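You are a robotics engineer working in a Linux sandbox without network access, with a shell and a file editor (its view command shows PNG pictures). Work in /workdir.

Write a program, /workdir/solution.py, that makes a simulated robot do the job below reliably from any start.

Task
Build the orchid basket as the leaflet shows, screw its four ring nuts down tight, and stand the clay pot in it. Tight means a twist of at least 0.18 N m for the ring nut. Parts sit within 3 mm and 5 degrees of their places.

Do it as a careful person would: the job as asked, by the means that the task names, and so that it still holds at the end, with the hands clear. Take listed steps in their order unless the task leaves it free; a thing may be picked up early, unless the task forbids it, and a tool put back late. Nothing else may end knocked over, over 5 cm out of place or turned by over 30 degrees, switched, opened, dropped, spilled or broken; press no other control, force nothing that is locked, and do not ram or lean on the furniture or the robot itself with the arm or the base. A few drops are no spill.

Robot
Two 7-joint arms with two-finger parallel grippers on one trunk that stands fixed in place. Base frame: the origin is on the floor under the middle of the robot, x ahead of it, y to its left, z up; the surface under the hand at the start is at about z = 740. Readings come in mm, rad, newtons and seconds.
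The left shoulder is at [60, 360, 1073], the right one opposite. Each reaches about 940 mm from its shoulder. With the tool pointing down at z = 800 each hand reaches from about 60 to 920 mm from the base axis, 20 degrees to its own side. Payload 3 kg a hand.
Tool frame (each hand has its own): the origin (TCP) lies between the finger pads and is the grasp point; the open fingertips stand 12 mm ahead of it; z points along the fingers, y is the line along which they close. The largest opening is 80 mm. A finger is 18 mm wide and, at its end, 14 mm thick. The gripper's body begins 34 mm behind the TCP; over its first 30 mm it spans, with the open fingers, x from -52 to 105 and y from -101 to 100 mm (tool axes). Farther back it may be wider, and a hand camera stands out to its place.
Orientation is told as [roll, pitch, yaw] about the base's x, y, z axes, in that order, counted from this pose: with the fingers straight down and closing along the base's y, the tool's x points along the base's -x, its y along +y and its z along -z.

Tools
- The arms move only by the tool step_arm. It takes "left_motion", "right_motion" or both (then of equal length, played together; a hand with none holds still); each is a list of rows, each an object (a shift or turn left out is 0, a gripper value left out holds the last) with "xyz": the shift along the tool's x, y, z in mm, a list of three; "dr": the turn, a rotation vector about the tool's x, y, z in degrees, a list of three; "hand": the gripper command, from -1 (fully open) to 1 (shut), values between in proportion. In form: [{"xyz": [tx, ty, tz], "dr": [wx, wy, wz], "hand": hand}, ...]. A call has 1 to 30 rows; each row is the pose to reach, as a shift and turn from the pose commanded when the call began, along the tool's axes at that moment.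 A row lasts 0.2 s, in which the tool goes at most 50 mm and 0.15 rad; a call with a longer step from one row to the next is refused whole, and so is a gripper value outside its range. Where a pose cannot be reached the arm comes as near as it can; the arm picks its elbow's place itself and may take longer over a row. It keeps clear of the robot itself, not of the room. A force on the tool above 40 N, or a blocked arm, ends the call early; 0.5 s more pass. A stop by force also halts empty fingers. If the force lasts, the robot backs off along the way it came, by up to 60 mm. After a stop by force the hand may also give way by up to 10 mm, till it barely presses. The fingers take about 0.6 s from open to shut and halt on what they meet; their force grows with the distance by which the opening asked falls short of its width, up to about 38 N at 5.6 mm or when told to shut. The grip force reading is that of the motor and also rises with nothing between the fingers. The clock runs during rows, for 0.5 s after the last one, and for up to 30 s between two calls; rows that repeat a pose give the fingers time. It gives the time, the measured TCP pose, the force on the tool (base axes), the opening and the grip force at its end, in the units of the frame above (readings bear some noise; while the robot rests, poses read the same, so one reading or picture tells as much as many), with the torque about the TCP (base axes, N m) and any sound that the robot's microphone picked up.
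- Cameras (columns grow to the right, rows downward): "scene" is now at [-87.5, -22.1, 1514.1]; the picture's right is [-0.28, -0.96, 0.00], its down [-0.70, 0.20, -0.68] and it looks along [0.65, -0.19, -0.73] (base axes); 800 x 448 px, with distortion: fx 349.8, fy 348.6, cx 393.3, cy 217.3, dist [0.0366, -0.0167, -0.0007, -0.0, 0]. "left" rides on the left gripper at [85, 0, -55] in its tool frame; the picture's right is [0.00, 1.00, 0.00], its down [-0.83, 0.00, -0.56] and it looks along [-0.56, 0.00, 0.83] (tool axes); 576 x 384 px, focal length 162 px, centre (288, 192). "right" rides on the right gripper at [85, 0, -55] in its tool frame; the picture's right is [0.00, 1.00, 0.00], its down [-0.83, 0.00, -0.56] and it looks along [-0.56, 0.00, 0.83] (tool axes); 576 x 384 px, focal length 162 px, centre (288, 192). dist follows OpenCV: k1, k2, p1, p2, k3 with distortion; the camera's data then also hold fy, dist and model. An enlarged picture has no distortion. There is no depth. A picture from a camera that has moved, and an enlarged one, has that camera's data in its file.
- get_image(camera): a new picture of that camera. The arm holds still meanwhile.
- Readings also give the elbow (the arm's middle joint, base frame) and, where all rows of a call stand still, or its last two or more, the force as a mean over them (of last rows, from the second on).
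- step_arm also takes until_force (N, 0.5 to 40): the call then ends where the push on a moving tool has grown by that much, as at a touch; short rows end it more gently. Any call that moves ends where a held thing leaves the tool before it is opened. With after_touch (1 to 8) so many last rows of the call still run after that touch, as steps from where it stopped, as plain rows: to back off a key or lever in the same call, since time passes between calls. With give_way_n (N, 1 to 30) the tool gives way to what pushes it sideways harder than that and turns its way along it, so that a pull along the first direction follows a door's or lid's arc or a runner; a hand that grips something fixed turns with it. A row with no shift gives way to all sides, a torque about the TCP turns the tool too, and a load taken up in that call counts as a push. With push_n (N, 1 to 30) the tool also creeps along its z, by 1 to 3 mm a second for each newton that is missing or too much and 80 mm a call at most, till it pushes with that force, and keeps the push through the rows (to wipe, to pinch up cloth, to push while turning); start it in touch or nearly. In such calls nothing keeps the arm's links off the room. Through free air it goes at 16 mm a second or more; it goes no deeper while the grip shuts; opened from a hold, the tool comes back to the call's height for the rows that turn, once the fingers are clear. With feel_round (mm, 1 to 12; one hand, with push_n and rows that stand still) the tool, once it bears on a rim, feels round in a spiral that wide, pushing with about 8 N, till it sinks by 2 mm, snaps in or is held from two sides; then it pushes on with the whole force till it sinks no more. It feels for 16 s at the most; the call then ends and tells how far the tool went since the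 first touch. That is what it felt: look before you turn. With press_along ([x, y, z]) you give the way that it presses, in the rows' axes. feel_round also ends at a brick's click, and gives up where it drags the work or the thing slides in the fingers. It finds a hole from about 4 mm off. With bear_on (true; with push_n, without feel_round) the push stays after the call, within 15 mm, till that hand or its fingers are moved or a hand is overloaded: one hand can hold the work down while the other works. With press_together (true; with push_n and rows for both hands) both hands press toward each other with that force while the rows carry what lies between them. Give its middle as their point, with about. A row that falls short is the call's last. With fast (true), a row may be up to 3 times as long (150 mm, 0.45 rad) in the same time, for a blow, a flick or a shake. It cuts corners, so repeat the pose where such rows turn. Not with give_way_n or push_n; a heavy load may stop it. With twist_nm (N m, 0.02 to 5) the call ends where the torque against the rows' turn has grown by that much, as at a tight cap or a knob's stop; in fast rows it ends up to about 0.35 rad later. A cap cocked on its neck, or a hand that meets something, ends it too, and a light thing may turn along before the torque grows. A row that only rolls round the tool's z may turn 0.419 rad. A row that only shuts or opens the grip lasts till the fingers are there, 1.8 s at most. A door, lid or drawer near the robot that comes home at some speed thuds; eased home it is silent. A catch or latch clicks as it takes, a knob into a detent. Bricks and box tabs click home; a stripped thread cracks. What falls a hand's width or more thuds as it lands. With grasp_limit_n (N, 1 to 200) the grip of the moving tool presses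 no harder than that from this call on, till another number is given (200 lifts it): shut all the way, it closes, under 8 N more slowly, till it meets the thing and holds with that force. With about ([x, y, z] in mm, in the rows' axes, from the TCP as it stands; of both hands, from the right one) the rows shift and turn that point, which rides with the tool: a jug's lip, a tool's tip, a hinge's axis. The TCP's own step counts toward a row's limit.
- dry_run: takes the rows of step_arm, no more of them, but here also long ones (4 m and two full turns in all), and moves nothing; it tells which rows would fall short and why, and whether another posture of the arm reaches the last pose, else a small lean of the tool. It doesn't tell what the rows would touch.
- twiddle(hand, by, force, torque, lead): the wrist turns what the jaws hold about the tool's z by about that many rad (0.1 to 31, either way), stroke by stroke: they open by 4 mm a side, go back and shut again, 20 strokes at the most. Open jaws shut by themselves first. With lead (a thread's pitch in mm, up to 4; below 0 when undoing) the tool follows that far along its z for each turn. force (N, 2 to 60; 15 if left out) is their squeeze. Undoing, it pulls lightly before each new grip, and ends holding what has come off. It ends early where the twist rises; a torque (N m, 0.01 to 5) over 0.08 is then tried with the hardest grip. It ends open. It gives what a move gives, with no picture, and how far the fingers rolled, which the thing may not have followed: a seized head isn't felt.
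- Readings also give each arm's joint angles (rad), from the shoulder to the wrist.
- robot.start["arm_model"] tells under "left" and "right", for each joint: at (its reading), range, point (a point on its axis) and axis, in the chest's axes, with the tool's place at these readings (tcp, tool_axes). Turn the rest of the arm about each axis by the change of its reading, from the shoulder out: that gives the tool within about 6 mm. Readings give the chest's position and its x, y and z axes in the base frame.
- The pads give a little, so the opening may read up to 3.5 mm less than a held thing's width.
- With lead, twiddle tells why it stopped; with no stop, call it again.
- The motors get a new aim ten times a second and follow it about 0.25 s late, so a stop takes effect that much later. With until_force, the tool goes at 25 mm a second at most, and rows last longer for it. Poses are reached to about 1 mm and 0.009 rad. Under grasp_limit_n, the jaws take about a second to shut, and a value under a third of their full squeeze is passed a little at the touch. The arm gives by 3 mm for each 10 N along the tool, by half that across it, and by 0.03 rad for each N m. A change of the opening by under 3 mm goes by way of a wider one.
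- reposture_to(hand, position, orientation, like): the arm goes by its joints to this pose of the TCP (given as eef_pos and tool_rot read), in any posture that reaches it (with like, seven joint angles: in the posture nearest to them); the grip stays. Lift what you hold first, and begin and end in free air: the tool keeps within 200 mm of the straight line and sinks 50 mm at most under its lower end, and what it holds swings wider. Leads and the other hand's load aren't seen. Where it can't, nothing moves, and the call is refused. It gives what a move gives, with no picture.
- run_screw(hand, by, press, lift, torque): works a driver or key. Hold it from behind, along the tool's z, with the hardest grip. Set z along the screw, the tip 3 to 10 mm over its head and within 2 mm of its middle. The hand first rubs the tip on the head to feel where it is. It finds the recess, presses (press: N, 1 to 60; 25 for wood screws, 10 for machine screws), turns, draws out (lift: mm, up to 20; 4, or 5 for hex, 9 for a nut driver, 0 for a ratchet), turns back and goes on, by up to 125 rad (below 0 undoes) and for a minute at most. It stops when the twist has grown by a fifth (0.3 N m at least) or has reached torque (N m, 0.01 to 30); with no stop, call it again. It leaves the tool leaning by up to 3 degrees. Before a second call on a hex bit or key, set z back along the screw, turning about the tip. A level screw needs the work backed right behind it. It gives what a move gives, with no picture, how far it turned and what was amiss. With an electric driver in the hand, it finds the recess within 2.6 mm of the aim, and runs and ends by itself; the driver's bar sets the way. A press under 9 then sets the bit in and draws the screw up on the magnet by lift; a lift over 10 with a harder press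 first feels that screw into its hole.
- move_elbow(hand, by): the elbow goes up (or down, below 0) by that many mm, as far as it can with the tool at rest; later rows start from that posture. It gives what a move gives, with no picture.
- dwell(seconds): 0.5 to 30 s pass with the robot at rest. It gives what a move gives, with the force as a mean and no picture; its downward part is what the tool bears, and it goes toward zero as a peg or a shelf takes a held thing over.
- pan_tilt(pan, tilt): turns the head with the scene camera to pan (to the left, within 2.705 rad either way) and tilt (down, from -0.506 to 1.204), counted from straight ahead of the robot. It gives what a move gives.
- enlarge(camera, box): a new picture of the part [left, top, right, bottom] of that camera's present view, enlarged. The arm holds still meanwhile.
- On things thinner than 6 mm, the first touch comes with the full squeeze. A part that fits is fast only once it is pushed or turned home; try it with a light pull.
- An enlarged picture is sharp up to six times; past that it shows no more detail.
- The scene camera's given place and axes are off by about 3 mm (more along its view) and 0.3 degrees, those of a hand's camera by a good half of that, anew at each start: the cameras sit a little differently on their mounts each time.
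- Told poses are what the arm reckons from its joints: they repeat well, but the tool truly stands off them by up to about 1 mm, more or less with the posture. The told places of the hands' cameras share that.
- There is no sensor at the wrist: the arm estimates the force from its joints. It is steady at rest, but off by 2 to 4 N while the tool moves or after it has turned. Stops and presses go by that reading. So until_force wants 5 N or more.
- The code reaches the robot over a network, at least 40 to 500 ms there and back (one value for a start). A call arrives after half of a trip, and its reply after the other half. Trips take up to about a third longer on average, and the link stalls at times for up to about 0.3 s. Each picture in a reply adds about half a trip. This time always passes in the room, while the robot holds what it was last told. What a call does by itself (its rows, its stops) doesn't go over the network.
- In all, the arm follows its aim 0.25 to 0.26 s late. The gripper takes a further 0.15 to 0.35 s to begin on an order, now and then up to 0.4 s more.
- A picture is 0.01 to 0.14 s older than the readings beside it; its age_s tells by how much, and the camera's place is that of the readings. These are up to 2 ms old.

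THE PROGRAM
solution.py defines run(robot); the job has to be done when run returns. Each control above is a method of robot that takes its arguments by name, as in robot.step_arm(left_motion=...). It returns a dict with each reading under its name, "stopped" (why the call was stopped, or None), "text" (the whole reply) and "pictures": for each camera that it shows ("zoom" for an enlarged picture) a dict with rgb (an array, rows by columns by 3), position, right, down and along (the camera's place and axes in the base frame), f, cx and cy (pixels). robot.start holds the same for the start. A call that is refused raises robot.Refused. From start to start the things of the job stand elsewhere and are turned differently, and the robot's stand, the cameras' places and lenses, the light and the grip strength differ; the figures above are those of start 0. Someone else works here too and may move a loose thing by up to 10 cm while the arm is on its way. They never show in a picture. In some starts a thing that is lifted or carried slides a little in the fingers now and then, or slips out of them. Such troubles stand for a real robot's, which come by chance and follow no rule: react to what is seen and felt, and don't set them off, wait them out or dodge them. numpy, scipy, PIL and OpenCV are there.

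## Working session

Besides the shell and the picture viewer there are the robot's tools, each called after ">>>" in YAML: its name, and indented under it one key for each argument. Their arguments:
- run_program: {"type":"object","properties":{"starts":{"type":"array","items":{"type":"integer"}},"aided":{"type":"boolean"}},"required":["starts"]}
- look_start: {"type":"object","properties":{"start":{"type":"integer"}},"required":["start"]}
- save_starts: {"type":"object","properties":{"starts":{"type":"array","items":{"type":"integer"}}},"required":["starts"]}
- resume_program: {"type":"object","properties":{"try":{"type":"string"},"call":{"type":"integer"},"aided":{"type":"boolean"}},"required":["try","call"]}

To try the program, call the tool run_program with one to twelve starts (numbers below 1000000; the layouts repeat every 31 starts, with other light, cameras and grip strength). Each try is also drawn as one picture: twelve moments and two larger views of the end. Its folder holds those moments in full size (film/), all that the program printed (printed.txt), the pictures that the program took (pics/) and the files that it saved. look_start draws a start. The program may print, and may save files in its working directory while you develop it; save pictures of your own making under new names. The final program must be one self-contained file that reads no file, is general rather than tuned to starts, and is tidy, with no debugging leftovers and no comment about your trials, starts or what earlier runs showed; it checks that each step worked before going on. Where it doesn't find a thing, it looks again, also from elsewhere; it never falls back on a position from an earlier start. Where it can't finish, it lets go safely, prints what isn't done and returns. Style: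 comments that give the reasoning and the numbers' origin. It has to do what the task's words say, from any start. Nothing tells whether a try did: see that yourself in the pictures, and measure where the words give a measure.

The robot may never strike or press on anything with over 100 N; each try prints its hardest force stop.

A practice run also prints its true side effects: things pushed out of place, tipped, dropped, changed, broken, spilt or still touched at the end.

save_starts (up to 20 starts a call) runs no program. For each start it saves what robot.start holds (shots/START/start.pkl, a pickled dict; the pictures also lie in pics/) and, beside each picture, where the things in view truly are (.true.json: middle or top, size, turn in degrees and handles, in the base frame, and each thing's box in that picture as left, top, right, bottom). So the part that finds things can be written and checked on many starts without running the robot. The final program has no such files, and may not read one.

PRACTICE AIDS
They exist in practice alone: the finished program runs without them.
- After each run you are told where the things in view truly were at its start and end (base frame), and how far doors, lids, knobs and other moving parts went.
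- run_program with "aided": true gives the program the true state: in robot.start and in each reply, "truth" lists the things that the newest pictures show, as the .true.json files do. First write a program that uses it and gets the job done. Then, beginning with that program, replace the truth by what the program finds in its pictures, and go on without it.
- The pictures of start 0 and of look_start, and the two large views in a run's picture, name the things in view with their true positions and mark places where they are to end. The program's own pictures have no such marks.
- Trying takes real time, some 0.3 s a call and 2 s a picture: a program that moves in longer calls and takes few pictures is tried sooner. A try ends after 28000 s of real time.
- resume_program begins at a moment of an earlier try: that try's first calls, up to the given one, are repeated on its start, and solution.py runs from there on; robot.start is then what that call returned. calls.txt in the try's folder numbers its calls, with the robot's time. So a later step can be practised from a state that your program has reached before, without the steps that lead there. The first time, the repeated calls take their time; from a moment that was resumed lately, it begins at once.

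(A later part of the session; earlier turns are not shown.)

```bash
cd /workdir; cat dev/src/00_head.py dev/src/30_arm.py
```

```text
"""Build the orchid basket: ten slats on four rods, four ring nuts, the clay pot.

The hand cameras survey the table, and every part is found by fitting the edges of
its known shape to a picture.  The basket floor is first carried to a place that
both arms reach.  Each part is then looked at again just before it is picked up,
and measured in the hand, in one picture with the rods, just before it is put on.

Lengths are in mm and angles in rad.  A pose is a 4 x 4 matrix.
"""
import copy
import functools
import itertools
import math

import cv2
import numpy as np
from scipy import ndimage
from scipy.spatial.transform import Rotation

# ---------------------------------------------------------------- the kit's sizes
TABLE = 740.0               # height of the work surface, from the task
SLAT = np.array([80.0, 9.0, 8.0])   # half sizes of a slat, and of a floor runner
PITCH = 66.0                # rods and slat holes lie this far from the middle
FLOOR_TOP = 24.0            # runner (16) and boards (8)
ROD_TOP = 105.0             # rod tips over the table
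STACK_TOP = 96.0            # runner and five layers of 16: where the nuts seat
NUT_HEIGHT, RING_AT = 42.0, 25.5    # a nut, and its ring's middle over its base
POT_HEIGHT, POT_RADIUS = 90.0, 50.0
# The leaflet's order, bottom to top.  Dark slats lie along the floor boards.
LAYERS = ('dark', 'pale', 'dark', 'pale', 'dark')
RODS = PITCH * np.array([[1, 1, 0], [1, -1, 0], [-1, -1, 0], [-1, 1, 0]])
UP = np.array([0.0, 0.0, 1.0])


class Trouble(Exception):
    """A step did not work; the caller looks again and has another go."""


# ---------------------------------------------------------------- poses
def pose(xyz=(0, 0, 0), turn=(0, 0, 0)):
    """The pose of a shift and a rotation vector."""
    matrix = np.eye(4)
    matrix[:3, :3] = Rotation.from_rotvec(turn).as_matrix()
    matrix[:3, 3] = xyz
    return matrix


def flat(x, y, z, yaw):
    """The pose of something that stands upright."""
    return pose((x, y, z), (0, 0, yaw))


def apply(matrix, points):
    return np.asarray(points, float) @ matrix[:3, :3].T + matrix[:3, 3]


def inverse(matrix):
    return np.linalg.inv(matrix)


def yaw_of(matrix):
    return math.atan2(matrix[1, 0], matrix[0, 0])


def turn_of(matrix):
    return Rotation.from_matrix(matrix[:3, :3]).as_rotvec()


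def wrap(angle, period=2 * math.pi):
    return (angle + period / 2) % period - period / 2


def gap(a, b):
    """The level distance between two poses."""
    return math.hypot(*(a[:2, 3] - b[:2, 3]))


# ---------------------------------------------------------------- the arms
# The tool with its fingers straight down, closing along y; its camera is then on the
# robot's side and looks outward.
DOWN = np.diag([-1.0, 1.0, -1.0, 1.0])
ROW_MM, ROW_RAD, ROLL_RAD = 45.0, 0.145, 0.4    # just within a row's limits
TOUCH = 8.0         # N; the force reading itself wanders by 4 N while the tool moves
# Openings that tell of a part in the fingers: slats are 18 mm wide, rods and rings 6,
# a ring on edge 31, the pot's wall 5.
GRIPPED = {'dark': (14, 21), 'pale': (14, 21), 'nut': (3, 33), 'pot': (2.5, 12), 'floor': (3, 9)}
# What rides on the hand beside the gripper, in the tool frame: a small box, the
# camera, its bracket, and the flange with its bump.
HAND_FITTINGS = [(pose((-41, 0, -62)), (13, 18, 20)), (pose((93, 0, -65.5)), (19, 15, 18.5)),
                 (pose((55, 0, -82), (0, -0.38, 0)), (30, 12, 7)),
                 (pose((0, 0, -140)), (45, 45, 30)), (pose((0, 0, -135)), (25, 93, 25))]


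@functools.lru_cache(maxsize=None)
def hand_solids(opening):
    """The hand in the tool frame.  All but the fingers is grown by 4 mm, so that it
    keeps further off than they must."""
    body, *fingers = [(pose(middle), half) for middle, half in hand_boxes(opening)]
    return fingers + grown([body] + HAND_FITTINGS, 4)


def tool_at(x, y, z, yaw):
    return flat(x, y, z, yaw) @ DOWN


def raised(frame, height):
    return pose(height * UP) @ frame


def at_height(frame, z):
    return raised(frame, z - frame[2, 3])


def between(start, goal, spin=None):
    """Poses from start to goal, a row apart.  spin: how far to turn about the vertical
    on the way, which may be the long way round."""
    spin = wrap(yaw_of(goal) - yaw_of(start)) if spin is None else spin
    shift = goal[:3, 3] - start[:3, 3]
    lean = turn_of(inverse(start) @ pose(turn=-spin * UP) @ goal)
    count = math.ceil(max(np.linalg.norm(shift) / ROW_MM,
                          (abs(spin) + np.linalg.norm(lean)) / ROW_RAD, 1e-6))
    shares = np.arange(1, count + 1)[:, None] / count
    poses = np.tile(np.eye(4), (count, 1, 1))
    poses[:, :3, :3] = Rotation.from_rotvec(shares * spin * UP).as_matrix() @ start[:3, :3] \
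        @ Rotation.from_rotvec(shares * lean).as_matrix()
    poses[:, :3, 3] = start[:3, 3] + shares * shift
    return list(poses)


class Linkage:
    """An arm's joints, from the model that the robot gives."""

    def __init__(self, start, side):
        model = start['arm_model'][side]
        chest = pose(start['chest position'])
        chest[:3, :3] = np.array(start['chest axes']).T
        self.zero, self.limits = np.array(model['at']), np.array(model['range'])
        self.points = apply(chest, model['point'])
        self.axes = np.array(model['axis']) @ chest[:3, :3].T
        self.axes /= np.linalg.norm(self.axes, axis=1, keepdims=True)
        self.tool = pose(model['tcp'])
        self.tool[:3, :3] = np.array(model['tool_axes']).T
        self.tool = chest @ self.tool
        self.shoulder = self.points[0]
        self.sense = np.sign(self.axes[0, 2])   # the left arm mirrors the right one

    def chain(self, joints):
        """The tool's pose, and each joint's point and axis."""
        turns = Rotation.from_rotvec(self.axes * (joints - self.zero)[:, None]).as_matrix()
        frame, points, axes = np.eye(4), np.empty((7, 3)), np.empty((7, 3))
        for k, turn in enumerate(turns):
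            points[k] = frame[:3, :3] @ self.points[k] + frame[:3, 3]
            axes[k] = frame[:3, :3] @ self.axes[k]
            frame[:3, :3] = frame[:3, :3] @ turn
            frame[:3, 3] = points[k] - frame[:3, :3] @ self.points[k]
        return frame @ self.tool, points, axes

    def step(self, joints, goal):
        """The posture at a pose close by.  The robot gets there by the least motion of
        its joints, and so does this.  None at the end of the reach or of a joint."""
        for _ in range(8):
            tool, points, axes = self.chain(joints)
            error = np.append((goal - tool)[:3, 3] / 1000, turn_of(goal @ inverse(tool)))
            if np.abs(error[:3]).max() < 1e-3 and np.abs(error[3:]).max() < 5e-3:
                free = (joints > self.limits[:, 0] + 0.15) & (joints < self.limits[:, 1] - 0.15)
                # The elbow is straight at 0.47, the wrist at 0; there the arm loses its way.
                return joints if free.all() and joints[3] > 0.75 and joints[5] > 0.15 else None
            rates = np.vstack([np.cross(axes, tool[:3, 3] - points).T / 1000, axes.T])
            change = rates.T @ np.linalg.solve(rates @ rates.T + 1e-5 * np.eye(6), error)
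            joints = joints + change * min(1, 0.4 / np.abs(change).max())
        return None

    def follow(self, joints, poses):
        """The postures along a path, or None if it cannot be followed."""
        postures = []
        for goal in poses:
            joints = self.step(joints, goal)
            if joints is None:
                return None
            postures.append(joints)
        return postures

    def spans(self, tool):
        """A quick test of the reach.  The wrist lies 207 mm behind the TCP and 88 mm off
        the tool's axis; it may be 710 mm from the shoulder, and must pass it at 270."""
        behind = tool[:3, 3] - 207 * tool[:3, 2] - self.shoulder
        x, y, z = behind @ tool[:3, :3]
        return math.hypot(math.hypot(x, y) - 88, z) < 710 and abs(self.roll(tool)) < 2.55 \
            and math.hypot(math.hypot(*behind[:2]) - 88, max(behind[2], 0)) > 270

    def bearing(self, point):
        return math.atan2(point[1] - self.shoulder[1], point[0] - self.shoulder[0])

    def easy_yaw(self, point):
        """The yaw of the tool over a point that has the last joint in mid range."""
        return self.bearing(point) - self.sense * self.limits[6].mean()

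    def roll(self, tool):
        """About how far from mid range the last joint is at a pose."""
        return wrap(self.easy_yaw(tool[:3, 3]) - yaw_of(tool @ DOWN))

    def upright(self, tool, swing=0.0):
        """The posture at a pose with the elbow over the arm, or swung to its left."""
        joints = np.array([0, 0.5, 0, 1.7, 0, 0.95, self.limits[6].mean()])
        joints[[0, 2, 6]] += self.sense * np.array(
            [self.bearing(tool[:3, 3]) + swing, -swing, self.roll(tool)])
        postures = self.follow(joints, between(self.chain(joints)[0], tool)[::-3][::-1])
        return postures[-1] if postures else None

    def solids(self, joints):
        """Boxes round the elbow, the forearm (it bulges inward) and the wrist's two joints."""
        _, points, axes = self.chain(joints)
        forearm, inward, down = self.sense * axes[4:]

        def box(middle, along, across, half):
            frame = pose(middle)
            frame[:3, :3] = np.column_stack([along, across, np.cross(along, across)])
            return frame, half
        return [box(points[3], forearm, axes[3], (65, 111, 65)),
                box(points[4] - 150 * forearm + 37 * inward, forearm, inward, (150, 93, 55)),
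                box(points[5] + 37 * inward, down, inward, (48, 93, 48)),
                box(points[6] - 92 * down, down, inward, (95, 50, 50))]


class Arm:
    """One arm: its readings, the pose last asked of it, and its plain moves."""

    def __init__(self, robot, side):
        self.robot, self.side = robot, side
        self.linkage = Linkage(robot.start, side)
        self.read(robot.start)
        self.aim = self.tool.copy()
        self.camera_error = None            # in the tool frame, once it is measured
        self.part, self.held = None, None   # what it holds, and its pose in the tool frame

    def read(self, reply):
        def value(name):
            return np.array(reply[f'{self.side}_{name}'])
        self.tool = pose(value('eef_pos'))
        self.tool[:3, :3] = Rotation.from_euler('xyz', value('tool_rot')).as_matrix() @ DOWN[:3, :3]
        self.joints, self.opening = value('joint angles'), float(value('opening'))
        self.force, self.torque = value('ft_force'), value('ft_torque')

    def load(self):
        return Part(self.part.kind, self.held).solids() if self.part else []

    def solids(self):
        return placed(self.tool, hand_solids(self.opening)) + self.linkage.solids(self.joints)

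    def rows(self, poses):
        moves = [inverse(self.aim) @ goal for goal in poses]
        return [{'xyz': move[:3, 3].tolist(), 'dr': np.degrees(turn_of(move)).tolist()}
                for move in moves]

    def play(self, rows, **options):
        """Run rows, and tell why they were stopped, if they were."""
        reply = self.robot.step_arm(**{self.side + '_motion': rows}, **options)
        self.read(reply)
        return reply['stopped']

    def is_at(self, goal, mm, rad):
        error = inverse(goal) @ self.tool
        return np.linalg.norm(error[:3, 3]) < mm and np.linalg.norm(turn_of(error)) < rad

    def run(self, poses, opening=None):
        """Follow a path through free air."""
        for first in range(0, len(poses), 30):
            part = poses[first:first + 30]
            rows = self.rows(part)
            if opening is not None:
                rows[0]['hand'] = 1 - opening / 40
            stopped = self.play(rows)
            # Rows count from the pose last asked for; where the tool is not there,
            # that pose is no longer known and the measured one stands in for it.
            self.aim = part[-1] if not stopped and self.is_at(part[-1], 2, 0.015) else self.tool
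            if stopped or not self.is_at(part[-1], 12, 0.06):
                raise Trouble(f'the {self.side} arm did not arrive ({stopped})')

    def move(self, goal, opening=None):
        self.run(between(self.aim, goal), opening)

    def settle(self):
        """Take out the millimetre or so by which the tool stands off its aim."""
        goal, self.aim = self.aim, self.tool
        self.move(goal)

    def feel(self, goal, force=TOUCH):
        """Go straight and slowly to goal; True if a touch ended the move before."""
        start, poses = self.aim, between(self.aim, goal)
        stopped = self.play(self.rows(poses), until_force=force)
        self.aim = goal.copy()
        if stopped:     # the aim then lies on the line, as far along as the tool got
            way = (goal - start)[:3, 3]
            share = (self.tool - start)[:3, 3] @ way / (way @ way)
            self.aim[:3, 3] = start[:3, 3] + share * way
        if not self.is_at(self.aim, 3, 0.02):
            self.aim = self.tool
        return bool(stopped) or not self.is_at(goal, 4, 0.05)

    def roll(self, angle):
        """Turn the tool about its own axis, in the longer rows that this may have."""
        count = math.ceil(abs(angle) / ROLL_RAD)
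        self.strain([self.aim @ pose(turn=UP * angle * k / count) for k in range(1, count + 1)])

    def strain(self, poses):
        """Aim at poses while something holds the tool back, as the arm is a spring."""
        stopped = self.play(self.rows(poses))
        self.aim = self.tool if stopped else poses[-1]
        if stopped:
            raise Trouble(f'the {self.side} arm was stopped ({stopped})')

    def grip(self, opening, force=200):
        """Open the fingers to a width; 0 shuts them, with full force unless told less."""
        self.play([{'hand': 1 - opening / 40}], grasp_limit_n=force)

    def holds(self):
        """Whether the opening is that of the part which it has taken."""
        return self.part is not None and GRIPPED[self.part.kind][0] < self.opening < GRIPPED[self.part.kind][1]

    def reposture(self, joints):
        """Swing the elbow, in steps so small that the tool hardly leaves its place."""
        orientation = Rotation.from_matrix((self.aim @ DOWN)[:3, :3]).as_euler('xyz').tolist()
        count = math.ceil(np.abs(joints - self.joints).max() / 0.35)
        for like in np.linspace(self.joints, joints, count + 1)[1:]:
            reply = self.robot.reposture_to(hand=self.side, position=self.aim[:3, 3].tolist(),
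                                            orientation=orientation, like=like.tolist())
            self.read(reply)
            if reply['stopped']:
                self.aim = self.tool
                raise Trouble(f'the {self.side} elbow did not swing ({reply["stopped"]})')

    def picture(self, box):
        picture = self.robot.enlarge(camera=self.side, box=box)['pictures']['zoom']
        view = View(picture, [(self.tool, hand_boxes(self.opening))])
        if self.camera_error is not None:
            view.eye -= self.tool[:3, :3] @ self.camera_error
        if self.part:
            view.screens.append((self.tool @ self.held, SHAPES[self.part.kind].boxes))
        return view

    def look_at(self, points, margin=6):
        """A picture enlarged to these points (camera data as in the task)."""
        x, y, z = (apply(inverse(self.tool), points) - (85, 0, -55)).T
        depth = np.maximum(0.829 * z - 0.559 * x, 10)
        pixels = (288, 192) + 162 * np.column_stack([y, -0.829 * x - 0.559 * z]) / depth[:, None]
        low = np.clip(pixels.min(0) - margin, 0, (576, 335))    # lower down is the gripper
        high = np.clip(pixels.max(0) + margin, 0, (576, 335))
        height = 2 * math.ceil(min(max((high - low)[0] / 1.5, (high - low)[1], 64), 384) / 2)
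        size = np.array([height * 3 // 2, height])
        corner = np.clip((low + high - size) / 2, 0, (576, 384) - size).astype(int)
        return self.picture([*corner.tolist(), *(corner + size).tolist()])
```

```bash
cd /workdir; cat dev/src/50_hands.py; tail -5 solution.py | cut -c1-200; grep -n "^STOP" solution.py
```

```text
# ---------------------------------------------------------------- handling parts
# How far a part is searched for round the place where it was last seen, along and
# about its own axes: on the table, and in the hand.
ON_TABLE = {'dark': (14, 9, 0, 0, 0, 0.09), 'pale': (14, 9, 0, 0, 0, 0.09),
            'pot': (14, 14, 0, 0, 0, 0), 'floor': (12, 12, 0, 0, 0, 0.09)}
IN_HAND = {'dark': (12, 1.5, 4, 0.01, 0.12, 0.015), 'pale': (12, 1.5, 4, 0.01, 0.12, 0.015),
           'nut': (4, 1.5, 4, 0, 0, 0.02), 'pot': (6, 6, 4, 0.12, 0.12, 0)}


class Hands:
    """The two arms at work: to survey the table, and to take, set down and fetch parts."""

    def __init__(self, robot):
        self.arms = [Arm(robot, side) for side in ('right', 'left')]
        self.scene = Scene()
        self.planner = Planner(self.scene, self.arms)
        self.surveys = 0

    def go(self, arm, options):
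        """Travel to the first of some (goal, poses that must be possible from there)
        to which there is a clear path, and give its number."""
        for number, (goal, then) in enumerate(options):
            route = self.planner.route(arm, goal, then)
            if route is None:
                continue
            for posture, leg in route:
                if posture is not None:
                    arm.reposture(posture)
                arm.run(leg, None if arm.part else 80)
                if arm.part and not arm.holds():
                    raise Trouble(f'the {arm.part.kind} part slipped out of the fingers')
            return number
        raise Trouble(f'the {arm.side} arm has no clear path')

    def park(self, arm):
        place = PARKED[arm.side]
        if np.linalg.norm((arm.aim - place)[:3, 3]) > 5:
            self.go(arm, [(place @ pose(turn=turn * UP), ()) for turn in (0, -0.8, 0.8, -1.6, 1.6)])

    def travel(self, arm, options):
        """As go, once the other arm is out of the way."""
        for other in self.arms:
            if other is not arm:
                self.park(other)
        return self.go(arm, options)

    def survey(self):
        """Look over the table from about 380 mm up, near and far with each hand.  If a
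        part is not seen, it may be hidden or in a glare: look from other places too."""
        views = []
        for _ in range(3):
            dx, dy = ((0, 0), (-45, 70), (30, -45), (-20, -30), (10, 40))[self.surveys % 5]
            self.surveys += 1
            for arm, y in zip(self.arms, (-260, 130)):
                for x, z, pitch in ((545, 1072, 0.3), (725, 1095, 0)):
                    self.travel(arm, [(pose((x + dx - back, y + dy, z), (0, pitch, 0)) @ DOWN, ())
                                      for back in (0, 50, 100)])
                    views.append(arm.picture([132, 27, 444, 235]))
            self.scene.survey(views)
            if self.scene.basket is not None and all(
                    len(self.scene.loose(kind)) == self.scene.to_place(kind) for kind in IN_HAND):
                return
        if self.scene.basket is None:
            raise Trouble('the basket floor is not to be seen')

    def find_again(self, view, part):
        """Fit a part on the table anew; False if it is not where it was."""
        if part.kind == 'nut':
            frame, quality = fit_nut(view, part.frame, 9)
        else:
            frame, quality = fit(view, SHAPES[part.kind], part.frame, ON_TABLE[part.kind])
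        # A slat's long edges fit even if it has slid along; its holes don't.
        if quality < GOOD_FIT or part.is_slat() and not Sighting(view).holes_up(frame):
            return False
        part.frame = frame
        return True

    def look_round(self, arm, part):
        """Measure a part and its neighbours from close by: things may have been moved."""
        view = arm.look_at(apply(part.frame, corners((0, 0, 10), (95, 95, 15))))
        if not self.find_again(view, part):
            raise Trouble(f'the {part.kind} part is not where it was')
        for other in self.scene.parts:
            if other is not part and view.shows(apply(other.frame, SHAPES[other.kind].points())).mean() > 0.6:
                self.find_again(view, other)

    def find_held(self, arm, view):
        """Measure how the part sits in the fingers, where it may have slid."""
        bare = copy.copy(view)
        bare.screens = view.screens[:1]
        kind = arm.part.kind
        shape = SLAT_OVER_WOOD if arm.part.is_slat() else SHAPES[kind]
        for scale in ((1, 1, 1, 1, 1, 1), (3, 1, 2, 1, 3, 1)):
            frame, quality = fit(bare, shape, arm.tool @ arm.held, np.multiply(IN_HAND[kind], scale))
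            if quality > GOOD_FIT:
                arm.held = inverse(arm.tool) @ frame
                return
        raise Trouble(f'the {kind} part is not seen in the hand')

    def reach(self, move):
        """Bring the fingers down to a move's part.  False if a close look shows that the
        move has to be planned anew."""
        arm, part, planned = move.arm, move.part, move.tool()
        hover = at_height(planned, HOVER)
        then = between(hover, planned)
        if not move.grasp.opening:
            then += between(planned, move.spot @ move.grasp.tool)
        self.travel(arm, [(hover, then)])
        before = part.frame
        self.look_round(arm, part)
        if not move.grasp.opening:
            move.spot = move.spot @ inverse(before) @ part.frame
        if np.linalg.norm(turn_of(inverse(planned) @ move.tool())) > 0.2 \
                or clearance(move.solids(), self.planner.obstacles(part)) < -0.5:
            return False
        arm.move(at_height(move.tool(), HOVER - 15), move.grasp.opening)
        arm.settle()
        if arm.feel(raised(move.tool(), 0 if move.grasp.opening else 6)):
            raise Trouble(f'the hand met something on its way down to the {part.kind} part')
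        return True

    def take(self, move):
        arm = move.arm
        arm.grip(0)
        arm.part, arm.held = move.part, inverse(move.grasp.hold)
        if not arm.holds():
            arm.part = None
            raise Trouble(f'the fingers did not close on the {move.part.kind} part')
        arm.move(at_height(arm.aim, HOVER))
        if not arm.holds():
            raise Trouble(f'the {move.part.kind} part slipped out of the fingers')

    def let_go(self, arm, opening):
        """Open the fingers no wider than there is room for, and rise."""
        arm.grip(opening)
        arm.part = None
        arm.move(at_height(arm.aim, max(HOVER, arm.aim[2, 3] + 45)))

    def set_down(self, arm, spot, opening):
        tool = spot @ inverse(arm.held)
        hover = at_height(tool, HOVER)
        self.travel(arm, [(hover, between(hover, tool))])
        arm.feel(raised(tool, -1))
        if not arm.holds() or arm.tool[2, 3] > tool[2, 3] + 10:
            raise Trouble(f'the {arm.part.kind} part did not come down on the table')
        arm.part.frame = spot
        self.let_go(arm, opening)

    def draw(self, move):
        """Draw a slat along.  The arm yields by 3 to 5 mm to the 8 N that this takes."""
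        arm = move.arm
        if not arm.feel(raised(move.tool(), -5)):
            raise Trouble('the fingertips did not meet the slat')
        pressed = raised(arm.tool, -3)
        arm.aim = arm.tool
        pull = (move.spot - move.part.frame)[:3, 3]
        steps = np.linspace(0 * pull, pull, math.ceil(np.linalg.norm(pull) / 7) + 1)
        arm.strain([pressed] + [pose(step) @ pressed for step in steps])
        move.part.frame = move.spot
        arm.move(at_height(arm.aim, HOVER))

    def carry_out(self, move):
        """Do a move; False if it has to be planned anew."""
        if not self.reach(move):
            return False
        if not move.grasp.opening:
            self.draw(move)
            return True
        self.take(move)
        if move.spot is not None:
            self.set_down(move.arm, move.spot, move.grasp.opening)
        return True

    def fetch(self, kind):
        """Get a part into the hand of an arm that can work at the basket; gives that arm."""
        arms = [arm for arm in self.arms
                if 440 < gap(self.scene.basket, pose(arm.linkage.shoulder)) < 715]
        for _ in range(10):
            move = self.planner.next_move(kind, arms)
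            if move is None:
                break
            if self.carry_out(move) and move.spot is None:
                return move.arm
        raise Trouble(f'no {kind} part is to be had')


    if STOP:
        nxt = job.next_step
        job.next_step = lambda: None if eval(STOP, {'job': job, 'n': STATE['spy'].n, 'S': job.scene}) else nxt()
    job.work()
    log('end real', round(time.time() - STATE['t0']))
1989:STOP = '''n>700'''
```

>>> resume_program:
  try: "023_start1"
  call: 281
  aided: true

```text
start 1: the program ran to its end; ended at 1234 s after 350 calls; force stops 1, the hardest at 40 N; side effects: orchid nut on the floor; picture: runs/027_start1/film.png
truly, at the start (base frame, mm): basket floor middle [768.0, -137.0, 792.0], turned 157.0 degrees; dark slat middle [465.0, 129.0, 748.0], turned -73.0 degrees; dark slat middle [588.0, 115.0, 748.0], turned -64.0 degrees; pale slat middle [607.0, -351.0, 748.0], turned -158.0 degrees; pale slat middle [660.0, 5.0, 748.0], turned 6.0 degrees; dark slat middle [680.0, 196.0, 748.0], turned 97.0 degrees; dark slat middle [755.0, 119.0, 748.0], turned -83.0 degrees; pale slat middle [726.0, -345.0, 748.0], turned -90.0 degrees; pale slat middle [772.0, -370.0, 748.0], turned -88.0 degrees; dark slat middle [838.0, 63.0, 748.0], turned -81.0 degrees; dark slat middle [884.0, 228.0, 748.0], turned -33.0 degrees; clay pot middle [871.0, -421.0, 785.0], turned 119.0 degrees; ring nut middle [575.0, -193.0, 761.0], turned -39.0 degrees; ring nut middle [548.0, -108.0, 761.0], turned 44.0 degrees; ring nut middle [453.0, -256.0, 761.0], turned 79.0 degrees; ring nut middle [509.0, 12.0, 761.0], turned -57.0 degrees
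truly, at the end (base frame, mm): basket floor middle [336.0, -49.0, 792.0], turned 4.0 degrees; dark slat middle [270.0, -53.0, 764.0], turned 94.0 degrees; dark slat middle [402.0, -44.0, 764.0], turned 94.0 degrees; pale slat middle [332.0, 17.0, 780.0], turned -176.0 degrees; pale slat middle [340.0, -114.0, 780.0], turned -176.0 degrees; dark slat middle [402.0, -44.0, 796.0], turned -86.0 degrees; dark slat middle [270.0, -53.0, 796.0], turned 94.0 degrees; pale slat middle [340.0, -114.0, 812.0], turned -176.0 degrees; pale slat middle [332.0, 17.0, 812.0], turned 4.0 degrees; dark slat middle [402.0, -45.0, 828.0], turned 94.0 degrees; dark slat middle [270.0, -53.0, 828.0], turned 93.0 degrees; clay pot middle [871.0, -421.0, 785.0], turned 119.0 degrees; ring nut middle [398.0, 21.0, 857.0], turned 151.0 degrees; ring nut middle [266.0, 13.0, 857.0], turned -16.0 degrees; ring nut middle [452.0, -258.0, 761.0], turned 83.0 degrees; ring nut middle [241.0, -91.0, 7.0], turned -128.0 degrees
Trying again: the right arm was stopped (stopped in row 1 (right hand): the force on the tool passed its limit at 40 N (the readings are from after the stop); the commanded pose is now the measured one)
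Trying again: the basket is not where it was
Trying again: the right arm has no clear path
Trying again: the right arm has no clear path
Trying again: the right arm has no clear path
Trying again: the right arm has no clear path
Trying again: the right arm has no clear path
```

```bash
cd /workdir; ls runs | tail -3; cat runs/027_start1/log.txt | cut -c1-220
```

```text
025_start1
026_start1
027_start1
0 add_nut t=512.4 real 0
0 carry_out r nut [ 545.8 -107.8   38.6] o28 tilt 0 
3    look_round d[ -0.5   0.3 -21. ] dyaw 1.3 tilt 0 q 0.73
10    look_at_basket q 0.75 d[ -1.3  -0.4 -52. ] dyaw -0.1 tilt 0
11    find_held [ 2.3  0.1 23.6  0.   0.  -0.3] q 0.78 d[  1.7   0.4 -17.5] dyaw 0.6 tilt 3
17 tighten t=543.3 real 54
19    look_at_basket q 0.75 d[ -0.4  -0.3 -52. ] dyaw -0.4 tilt 0
20    find_nut q 0.75 z 845.1 d[  1.    0.2 -16.9] dyaw -1.5 tilt 0
100 !! turn_home Trouble('the right arm was stopped (stopped in row 1 (right hand): the force on the tool passed its limit at 40 N (the readings are from after the stop); the commanded pose is now the measured one)') q 0
100 free_hands t=711.5 real 383
131    survey {'dark': 0, 'pale': 0, 'nut': 2, 'pot': 1}
131 tighten t=771.8 real 496
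133    look_at_basket q 0.64 d[ -0.3  -0.8 -52. ] dyaw -0.1 tilt 0
134    find_nut q 0.76 z 836.0 d[  0.2  -0.  -21. ] dyaw 0.1 tilt 0
142    basket_turn 0.602 q 0.70 n 5 d[ -0.4  -0.3 -52. ] dyaw -0.6 tilt 0
142    turn_home True open 5.8 shut 5.5 F [ 1.   3.2 18.8] z 859.7
145    basket_turn 0.000 q 0.76 n 1 d[ -0.4  -0.4 -52. ] dyaw 0.4 tilt 0
146    look_at_basket q 0.76 d[ -0.2  -0.4 -52. ] dyaw 0.3 tilt 0
147    find_nut q 0.76 z 836.2 d[ -0.1   0.  -20.8] dyaw 1.2 tilt 0
147 add_nut t=804.6 real 558
147 carry_out r nut [ 467.6 -235.4   21.4] o33 tilt 0 
150    look_round d[ -0.6   0.1 -21. ] dyaw 1.5 tilt 0 q 0.72
157    look_at_basket q 0.73 d[ -1.3  -0.6 -52. ] dyaw 0.3 tilt 0
158    find_held [ 1.6 -0.6 24.2  0.  -0.   0.8] q 0.77 d[  1.    1.4 -18.5] dyaw -0.9 tilt 0
164 tighten t=836.3 real 629
166    look_at_basket q 0.71 d[ -0.4  -0.2 -52. ] dyaw -0.7 tilt 0
167    find_nut q 0.71 z 843.7 d[  0.4   0.7 -18.3] dyaw 1.5 tilt 0
234    turn_home True open 7.0 shut 5.5 F [-1.4 -0.6 15. ] z 860.0
237 !! basket_turn Trouble('the basket is not where it was') q 0.07 [481.   -1.6 740.    0.    0.  113.7]
237 free_hands t=983.7 real 997
256    survey {'dark': 0, 'pale': 0, 'nut': 2, 'pot': 1}
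256 tighten t=1019.1 real 1060
257 !! tighten Trouble('the right arm has no clear path') q 0 [0. 0. 0. 0. 0. 0.]
257 free_hands t=1031.4 real 1075
266    survey {'dark': 0, 'pale': 0, 'nut': 2, 'pot': 1}
266 tighten t=1042.0 real 1098
267 !! tighten Trouble('the right arm has no clear path') q 0 [0. 0. 0. 0. 0. 0.]
267 free_hands t=1048.0 real 1104
296    survey {'dark': 0, 'pale': 0, 'nut': 2, 'pot': 1}
296 tighten t=1100.9 real 1187
300 !! tighten Trouble('the right arm has no clear path') q 0 [0. 0. 0. 0. 0. 0.]
300 free_hands t=1119.0 real 1204
319    survey {'dark': 0, 'pale': 0, 'nut': 2, 'pot': 1}
319 tighten t=1148.3 real 1255
320 !! tighten Trouble('the right arm has no clear path') q 0 [0. 0. 0. 0. 0. 0.]
320 free_hands t=1160.4 real 1266
349    survey {'dark': 0, 'pale': 0, 'nut': 2, 'pot': 1}
349 tighten t=1216.7 real 1357
350 !! tighten Trouble('the right arm has no clear path') q 0 [0. 0. 0. 0. 0. 0.]
350 free_hands t=1233.7 real 1370
end real 1370
```

View /workdir/runs/027_start1/film.png

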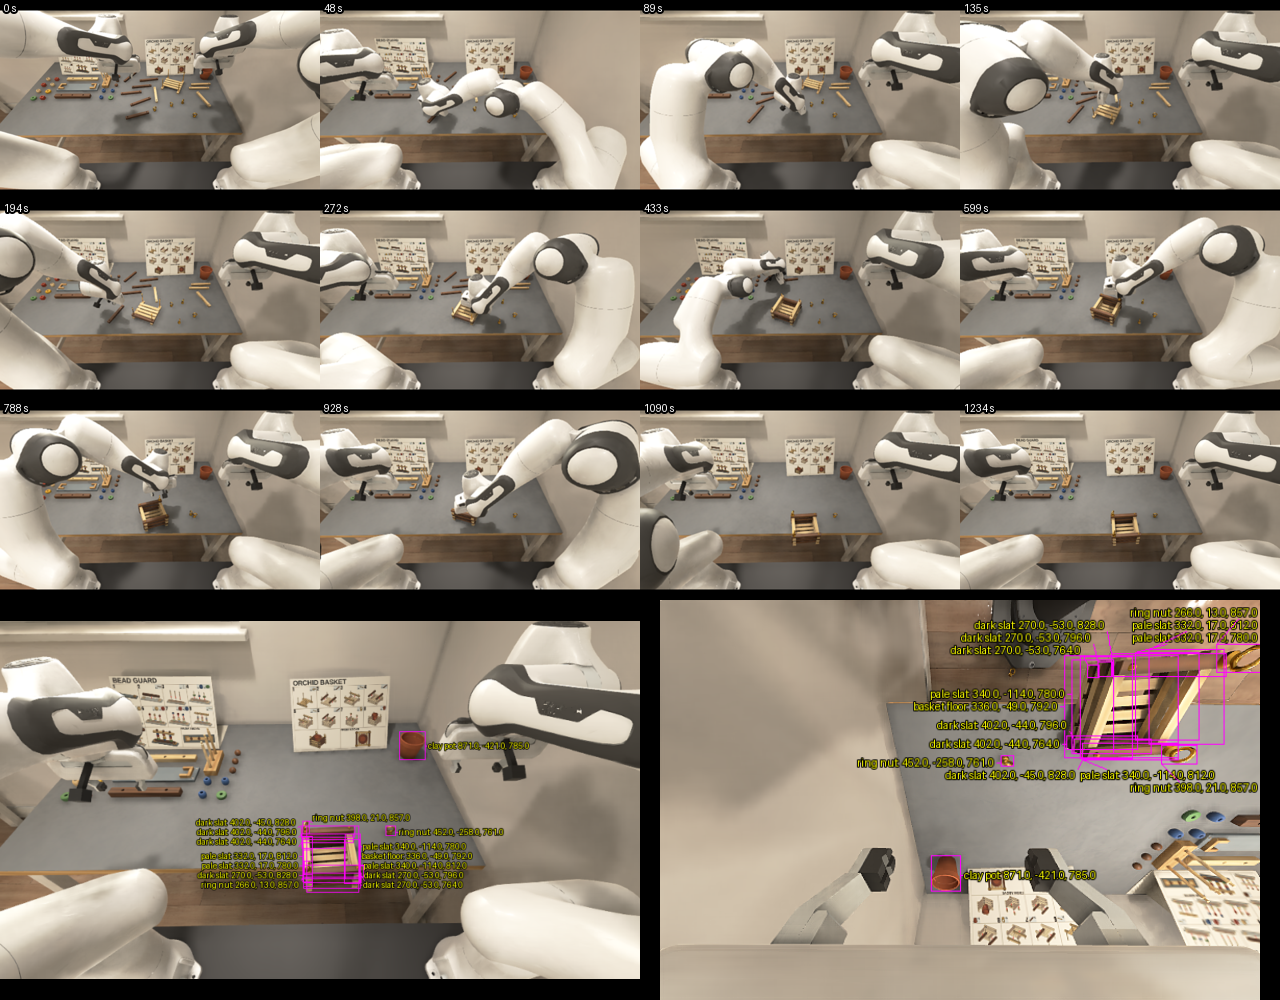

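```bash
cd /workdir; sed -n '11,26p;70,102p;134,147p' runs/027_start1/calls.log | cut -c1-170
```

```text
11 enlarge r [214, 200, 361, 298]
12 533.8 step r 1  [518.2 -21.6 875.2] [   0.1    0.3 -178.8] o 5.0 F [-0.8 -1.1 -1.5] Tz 0.05  
13 534.5 step r 1  [517.9 -21.9 874.9] [   0.1    0.2 -178.8] o 5.0 F [-1.5 -0.7 -2.4] Tz -0.01  
14 535.6 step r 1 {'un': 6} [518.1 -22.  871.3] [   0.1    0.2 -178.8] o 5.0 F [ 0.5 -0.8  0.7] Tz 0.17 stopped in row 1 (right hand): the force on the tool changed by as
15 541.0 step r 24 {'pu': 5} [523.8 -22.  868. ] [0.4 0.1 1.3] o 5.0 F [2.8 0.8 6.4] Tz -0.05  
16 542.4 step r 1  [523.5 -22.3 867. ] [0.4 0.6 1.6] o 44.0 F [4.  1.  2.9] Tz -0.01  
17 543.3 step r 1  [523.8 -22.4 912.2] [0.4 0.6 1.6] o 44.0 F [3.5 1.1 3.4] Tz 0.05  
18 548.3 step r 22  [520.3 -22.3 904.4] [   0.    -0.5 -178.2] o 80.0 F [ 0.4 -0.7 -1.6] Tz 0.06  
19 enlarge r [36, 78, 351, 288]
20 enlarge r [205, 155, 373, 267]
21 550.8 step r 1  [522.  -23.1 904.3] [   0.    -0.5 -179.4] o 44.0 F [ 0.3 -1.3 -0.1] Tz -0.02  
22 551.6 step r 1  [523.1 -22.  904.3] [   0.     0.  -179.4] o 44.0 F [ 0.5 -2.2 -1.1] Tz 0.02  
23 553.5 step r 1 {'un': 8.0} [523.1 -21.8 870.6] [   0.     0.  -179.4] o 44.0 F [-0.6  1.9  1.5] Tz -0.05  
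24 557.0 step r 1  [523.1 -21.9 870.7] [   0.1    0.  -179.4] o 5.8 F [0.1 1.6 1.3] Tz 0.04  
25 559.2 step r 8  [523.3 -22.9 870.2] [-0.1 -0.1  1.3] o 5.8 F [5.8 4.  5.3] Tz 0.1  
26 560.3 step r 1  [523.4 -21.7 870.1] [-0.1 -0.1  1.4] o 43.8 F [3.8 3.4 5.2] Tz 0.14  
70 653.4 step r 8  [523.4 -22.4 865.2] [-0.1  0.1  1.6] o 5.8 F [2.4 2.6 4.7] Tz -0.11  
71 655.3 step r 1  [523.2 -22.5 866.4] [-0.1  0.1  1.6] o 43.8 F [2.6 2.9 3.8] Tz 0.0  
72 656.1 step r 1  [523.2 -22.5 865.2] [-0.1  0.1  1.6] o 43.8 F [2.4 3.  3.9] Tz 0.01  
73 658.3 step r 8  [523.5 -22.3 865.4] [   0.     0.2 -178.3] o 43.8 F [ 0.6  1.7 -0.8] Tz 0.13  
74 661.2 step r 1  [523.2 -22.2 865.6] [   0.1    0.2 -178.2] o 5.8 F [ 0.1  1.1 -0.9] Tz 0.09  
75 663.4 step r 8  [523.3 -22.4 865.1] [-0.1 -0.1  1.5] o 5.8 F [0.8 3.2 4. ] Tz -0.12  
76 664.6 step r 1  [523.4 -22.4 865.2] [-0.1 -0.1  1.5] o 43.8 F [1.4 3.4 4. ] Tz -0.13  
77 665.4 step r 1  [523.3 -22.4 865.1] [-0.1 -0.1  1.5] o 43.8 F [1.4 3.4 4. ] Tz -0.12  
78 667.5 step r 8  [523.8 -21.7 865. ] [   0.3    0.  -177.8] o 43.8 F [1.2 2.2 0.7] Tz 0.06  
79 670.8 step r 1  [523.6 -22.1 865. ] [   0.2    0.  -178.4] o 5.5 F [1.2 1.2 0.5] Tz 0.08  
80 673.1 step r 8  [523.2 -22.8 864.9] [-0.1 -0.2  1.5] o 5.8 F [1.2 1.4 5.9] Tz 0.16  
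81 674.2 step r 1  [523.2 -22.1 864.9] [-0.1 -0.2  1.4] o 43.5 F [2.  2.3 5. ] Tz 0.07  
82 675.0 step r 1  [523.3 -22.1 864. ] [-0.1 -0.2  1.4] o 43.5 F [2.8 2.7 5.4] Tz 0.12  
83 677.2 step r 8  [522.7 -22.1 863.6] [   0.1    0.3 -177.9] o 43.5 F [-1.3  0.9  2.2] Tz 0.16  
84 680.7 step r 1  [522.9 -21.9 864.4] [   0.1    0.3 -178.6] o 5.5 F [0.7 1.2 1.1] Tz 0.07  
85 682.9 step r 8  [523.2 -22.1 864.5] [ 0.1 -0.2  1.5] o 5.5 F [3.9 3.6 5. ] Tz -0.03  ['heard: thud, thud']
86 684.0 step r 1  [523.2 -22.2 864.5] [ 0.1 -0.2  1.5] o 43.5 F [2.7 3.4 4.8] Tz -0.12  
87 684.8 step r 1  [523.  -22.2 863.4] [ 0.1 -0.2  1.5] o 43.5 F [1.5 3.5 4.7] Tz -0.08  
88 687.0 step r 8  [523.3 -22.1 864.1] [   0.2    0.2 -178.1] o 43.5 F [-1.3  0.9  0.5] Tz -0.02  
89 690.6 step r 1  [523.3 -22.3 864.1] [   0.1    0.2 -178.4] o 5.5 F [-0.7  1.   1.2] Tz 0.02  
90 692.8 step r 8  [523.3 -22.9 864.2] [-0.1 -0.1  1.5] o 5.5 F [3.3 2.8 4.4] Tz 0.04  
91 694.2 step r 1  [523.4 -21.8 864. ] [-0.1 -0.1  1.6] o 43.5 F [3.1 2.8 4.7] Tz 0.03  
92 695.0 step r 1  [523.5 -21.9 863.2] [-0.1 -0.1  1.6] o 43.5 F [2.2 2.9 5.2] Tz 0.03  
93 697.1 step r 8  [523.  -21.7 862.8] [   0.2    0.4 -177.8] o 43.5 F [0.9 2.  0.7] Tz 0.12  
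94 700.6 step r 1  [523.2 -21.9 863.3] [   0.2    0.3 -178.5] o 5.5 F [0.1 1.9 0.1] Tz 0.1  
95 702.8 step r 8  [523.3 -22.7 863.2] [0.1 0.  1.3] o 5.5 F [1.5 3.7 3.9] Tz 0.03  
96 704.0 step r 1  [523.3 -22.7 863.2] [0.1 0.  1.4] o 43.5 F [2.1 3.6 3.6] Tz -0.05  
97 704.7 step r 1  [523.3 -22.7 863.2] [0.1 0.  1.4] o 43.5 F [2.2 3.5 3.9] Tz -0.05  
98 706.9 step r 8  [522.9 -21.6 862.2] [   0.2    0.  -178. ] o 43.5 F [0.4 1.8 0.1] Tz 0.09  
99 710.4 step r 1  [523.5 -22.2 862.2] [   0.3   -0.1 -178.5] o 5.5 F [-0.6  3.2 -0.5] Tz 0.1  
100 711.5 step r 1  [523.8 -22.1 859.7] [   0.2    0.2 -178.4] o 5.5 F [-1.5  2.1  0.3] Tz 0.07 stopped in row 1 (right hand): the force on the tool passed its limit at 4
101 712.5 step r 1  [523.8 -22.1 859.6] [   0.2    0.2 -178.4] o 20.5 F [-1.3  1.8  0.7] Tz 0.08  
102 713.2 step r 1  [524.1 -22.8 904.4] [   0.2    0.2 -178.4] o 20.5 F [0.7 2.5 0. ] Tz 0.06  
134 enlarge l [201, 153, 384, 275]
135 789.9 step l 2  [521.2 -22.8 904.2] [0.  0.  1.9] o 43.8 F [-0.5 -2.4 -0.4] Tz -0.3  
136 790.6 step l 1  [522.4 -22.7 904.9] [0.  0.  2.1] o 43.8 F [ 0.1 -1.4  0.1] Tz -0.23  
137 793.0 step l 1 {'un': 8.0} [522.5 -23.2 860.6] [0.  0.  2.1] o 43.8 F [0.5 0.  0.2] Tz -0.03  
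138 796.4 step l 1  [522.6 -23.4 860.8] [-0.1 -0.1  2.1] o 5.5 F [-0.6  0.4  0.5] Tz -0.04  
139 797.2 step l 1  [523.1 -23.7 859.7] [-0.1 -0.4  2.1] o 5.5 F [-3.7  3.  18.4] Tz -0.03  
140 798.0 step l 1  [524.7 -22.6 859.6] [ -0.1  -0.2 -18. ] o 5.8 F [-1.   5.  18.9] Tz 0.32  
141 798.8 step l 1  [525.4 -22.9 859.7] [  0.1  -0.3 -38.8] o 5.8 F [ 1.   3.2 18.8] Tz 0.24  
142 enlarge l [0, 0, 576, 384]
143 803.5 step l 1  [525.1 -22.8 859.7] [  0.   -0.2 -38.4] o 43.5 F [0.5 1.3 0.6] Tz 0.07  
144 804.6 step l 2  [522.4 -23.1 904.9] [  0.1   0.2 -39.5] o 79.5 F [-0.3  0.3  0.1] Tz -0.09  
145 enlarge l [87, 0, 576, 326]
146 enlarge l [114, 0, 576, 308]
147 enlarge l [194, 149, 386, 277]
```

```bash
cd /workdir; sed -n '158,172p;208,238p' runs/027_start1/calls.log | cut -c1-170
```

```text
158 enlarge r [214, 200, 361, 298]
159 826.2 step r 1  [396.8  17.2 874.8] [   0.1    0.1 -167.2] o 5.0 F [-1.8 -0.7 -2.2] Tz -0.1  
160 827.0 step r 1  [396.9  15.9 874.8] [   0.1    0.1 -167.2] o 5.0 F [-1.3 -1.8 -2.7] Tz -0.02  
161 828.1 step r 1 {'un': 6} [396.5  16.3 871.2] [   0.1    0.1 -167.2] o 5.0 F [-1.7 -0.3 -0.2] Tz -0.05 stopped in row 1 (right hand): the force on the tool changed by 
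162 833.7 step r 24 {'pu': 5} [398.3  19.3 868. ] [ 0.4  0.1 13. ] o 5.0 F [-0.3  1.5  5.4] Tz -0.13  
163 835.3 step r 1  [398.3  19.2 867.9] [ 0.4  0.1 12.9] o 44.0 F [ 2.6 -0.5  2.4] Tz -0.1  
164 836.3 step r 1  [399.2  19.4 911.9] [ 0.2  0.3 13. ] o 44.0 F [3.5 2.4 2.6] Tz -0.1  
165 841.4 step r 22  [398.5  17.5 903.6] [   0.    -0.2 -166.4] o 80.0 F [ 0.1 -1.5 -1.1] Tz -0.02  
166 enlarge r [0, 0, 498, 332]
167 enlarge r [199, 154, 379, 274]
168 843.7 step r 1  [398.5  19.4 903.4] [   0.    -0.2 -165.5] o 44.0 F [ 1.4 -1.1 -1.3] Tz -0.03  
169 845.3 step r 1  [397.5  19.2 905. ] [   0.    -0.2 -165.5] o 44.0 F [ 1.2  0.1 -2.5] Tz -0.04  
170 847.5 step r 1 {'un': 8.0} [397.2  19.8 869.3] [   0.    -0.3 -165.5] o 44.0 F [-0.8 -0.3  1.2] Tz 0.1  
171 851.1 step r 1  [397.2  18.9 869.4] [   0.1    0.  -165.6] o 5.5 F [-1.  -0.2  1.3] Tz 0.03  
172 854.1 step r 8  [397.7  18.9 869.7] [ 0.   0.3 13.3] o 5.5 F [0.9 2.5 4.5] Tz -0.03  
208 931.0 step r 1  [397.7  19.1 865.6] [-0.1 -0.1 13.3] o 43.5 F [0.7 1.3 4.6] Tz -0.01  
209 931.8 step r 1  [397.7  19.1 865.6] [-0.1 -0.1 13.3] o 43.5 F [0.6 1.4 4.7] Tz -0.01  
210 934.0 step r 8  [397.7  19.2 865.6] [   0.3    0.1 -166.2] o 43.5 F [-2.3  1.3 -0.3] Tz 0.01  
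211 937.5 step r 1  [397.   19.2 865.7] [   0.2    0.1 -166.3] o 5.5 F [-2.5 -0.4  0.7] Tz -0.01  
212 939.6 step r 8  [397.1  19.1 865.2] [-0.1  0.1 13.3] o 5.5 F [0.1 2.4 4.3] Tz -0.07  
213 941.0 step r 1  [397.2  19.1 865.3] [-0.1  0.1 13.4] o 43.5 F [0.5 2.1 3.9] Tz -0.03  
214 941.8 step r 1  [397.1  19.1 865.2] [-0.1  0.1 13.4] o 43.5 F [0.8 2.1 3.9] Tz -0.02  
215 944.0 step r 8  [396.6  19.9 865.4] [   0.3    0.1 -166.1] o 43.5 F [-1.5  1.9  0.5] Tz 0.02  
216 947.6 step r 1  [396.9  19.7 865.3] [   0.2    0.1 -166.9] o 5.5 F [-1.4 -0.1  0.2] Tz 0.04  
217 949.8 step r 8  [397.4  19.3 864.6] [-0.1  0.1 13.3] o 5.5 F [2.2 2.4 4.2] Tz 0.05  
218 951.0 step r 1  [397.4  19.3 864.6] [-0.1  0.1 13.3] o 43.5 F [2.1 1.9 4. ] Tz 0.04  
219 951.8 step r 1  [397.4  19.3 864.6] [-0.1  0.1 13.3] o 43.5 F [2.2 2.3 4.1] Tz 0.06  
220 953.9 step r 8  [397.4  19.6 864.9] [   0.3   -0.2 -166.1] o 43.5 F [-0.7  0.3  2.1] Tz -0.07  
221 957.4 step r 1  [397.6  19.3 864.7] [   0.2   -0.2 -166.4] o 5.5 F [-0.5 -0.1  0.7] Tz 0.06  
222 959.6 step r 8  [397.4  18.9 864.2] [-0.2  0.1 13.5] o 5.5 F [0.6 1.1 3.3] Tz -0.06  
223 960.8 step r 1  [397.4  19.  864.3] [-0.2  0.1 13.5] o 43.5 F [1.1 1.2 3.6] Tz -0.03  
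224 961.5 step r 1  [397.4  18.9 864.2] [-0.2  0.1 13.5] o 43.5 F [1.4 1.3 3.6] Tz -0.03  
225 963.8 step r 8  [397.8  19.4 863.8] [   0.3   -0.1 -166.4] o 43.5 F [-1.9  1.   0.3] Tz -0.07  
226 966.6 step r 1  [397.1  19.3 864.3] [   0.3   -0.1 -166.4] o 5.5 F [-1.4 -0.3  1.1] Tz 0.02  
227 968.9 step r 8  [397.1  19.4 864.2] [ 0.   0.  13.6] o 5.5 F [1.5 2.  5.1] Tz 0.09  
228 970.0 step r 1  [397.1  19.5 864.2] [ 0.   0.  13.5] o 43.5 F [1.1 2.4 5.2] Tz -0.02  
229 970.8 step r 1  [396.8  19.2 863.1] [ 0.   0.  13.5] o 43.5 F [1.1 2.4 5. ] Tz -0.03  
230 973.0 step r 8  [396.7  19.7 863.7] [   0.1    0.1 -166. ] o 43.5 F [-0.4  0.   0.9] Tz 0.17  
231 976.6 step r 1  [397.1  19.4 863.5] [   0.1    0.1 -166.5] o 5.5 F [-1.1 -0.3  0.7] Tz 0.26  
232 977.4 step r 1  [398.   19.9 860. ] [   0.     0.3 -166.5] o 5.5 F [-4.7 -3.7 18.5] Tz 0.08  
233 978.6 step r 1  [398.7  21.2 860. ] [ -0.2   0.4 171.4] o 6.2 F [-1.4  1.8 16.1] Tz 0.28  
234 979.9 step r 1  [398.6  21.  860. ] [  0.    0.3 148.8] o 7.0 F [-1.4 -0.6 15. ] Tz 0.27  
235 982.2 step r 1  [399.   20.7 860.3] [  0.2   0.3 148.8] o 43.8 F [-1.2  0.5  0.7] Tz 0.04  
236 983.7 step r 2  [397.3  19.6 905.2] [  0.2   0.3 148.3] o 79.8 F [-2.3  0.4  0.5] Tz 0.05  
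237 enlarge r [0, 0, 381, 254]
238 991.0 step r 20  [ 555.2 -220.9 1071.8] [ 0.1 17.2  0. ] o 79.8 F [0.8 2.5 4.4] Tz -0.04  
```

```bash
cd /workdir; for d in runs/02[2-7]*; do echo $d $(stat -c %y $d/calls.txt | cut -c12-19) $(ls -tr --time-style=full-iso -l $d | sed -n 2p | awk '{print $7}' | cut -c1-8) $(tail -1 $d/log.txt 2>/dev/null| cut -c1-40) ; done; cat dev/e9.py | head -80; head -c 5000 runs/026_start1/printed.txt
```

```text
runs/022_start30 00:00:00 00:00:00 270 survey {'dark': 4, 'pale': 4, 'nu
runs/023_start1 00:00:00 00:00:00 end real 799
runs/023_start2 00:00:00 00:00:00 end real 327
runs/023_start3 00:00:00 00:00:00 end real 1005
runs/023_start30 00:00:00 00:00:00 end real 1097
runs/024_start1 00:00:00 00:00:00
runs/025_start1 00:00:00 00:00:00
runs/026_start1 00:00:00 00:00:00
runs/027_start1 00:00:00 00:00:00 end real 1370
def nuts(r): return [(t['centre'],t['yaw'],t['tilt']) for t in r['truth'] if t['centre'][2]>840 or t['name'][0]=='b']
def rel(r):
    n=nuts(r); return round((n[1][1]-n[0][1])%360)
def run(robot):
    def rep(tag,r):
        log(tag,r['clock'],(r['stopped'] or '')[:60],round(math.degrees(r['right_tool_rot'][2]),1),r['right_eef_pos'],'T',r['right_ft_torque'],'F',r['right_ft_force'],r['right_opening'],nuts(r),rel(r),[l for l in r['text'].split('\n') if 'sound' in l or 'hear' in l or 'crack' in l])
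    rows=[{'hand':hcmd(44)}]+[{'dr':[0,0,-22.5*(k+1)]} for k in range(8)]+[{'dr':[0,0,-180],'hand':1}]
    r=robot.step_arm(right_motion=rows); rep('regrip',r)
    r=robot.step_arm(right_motion=[{}]*4,push_n=25,bear_on=True); rep('push',r)
    for k in range(20):
        r=robot.step_arm(right_motion=[{'dr':[0,0,6]}]*3,push_n=25,bear_on=True); rep(k,r)
    r=robot.step_arm(right_motion=[{'hand':hcmd(46)}]+[{}]*3); rep('open',r)
    r=robot.step_arm(right_motion=[{'xyz':[0,0,-40]}]); rep('up',r)
```

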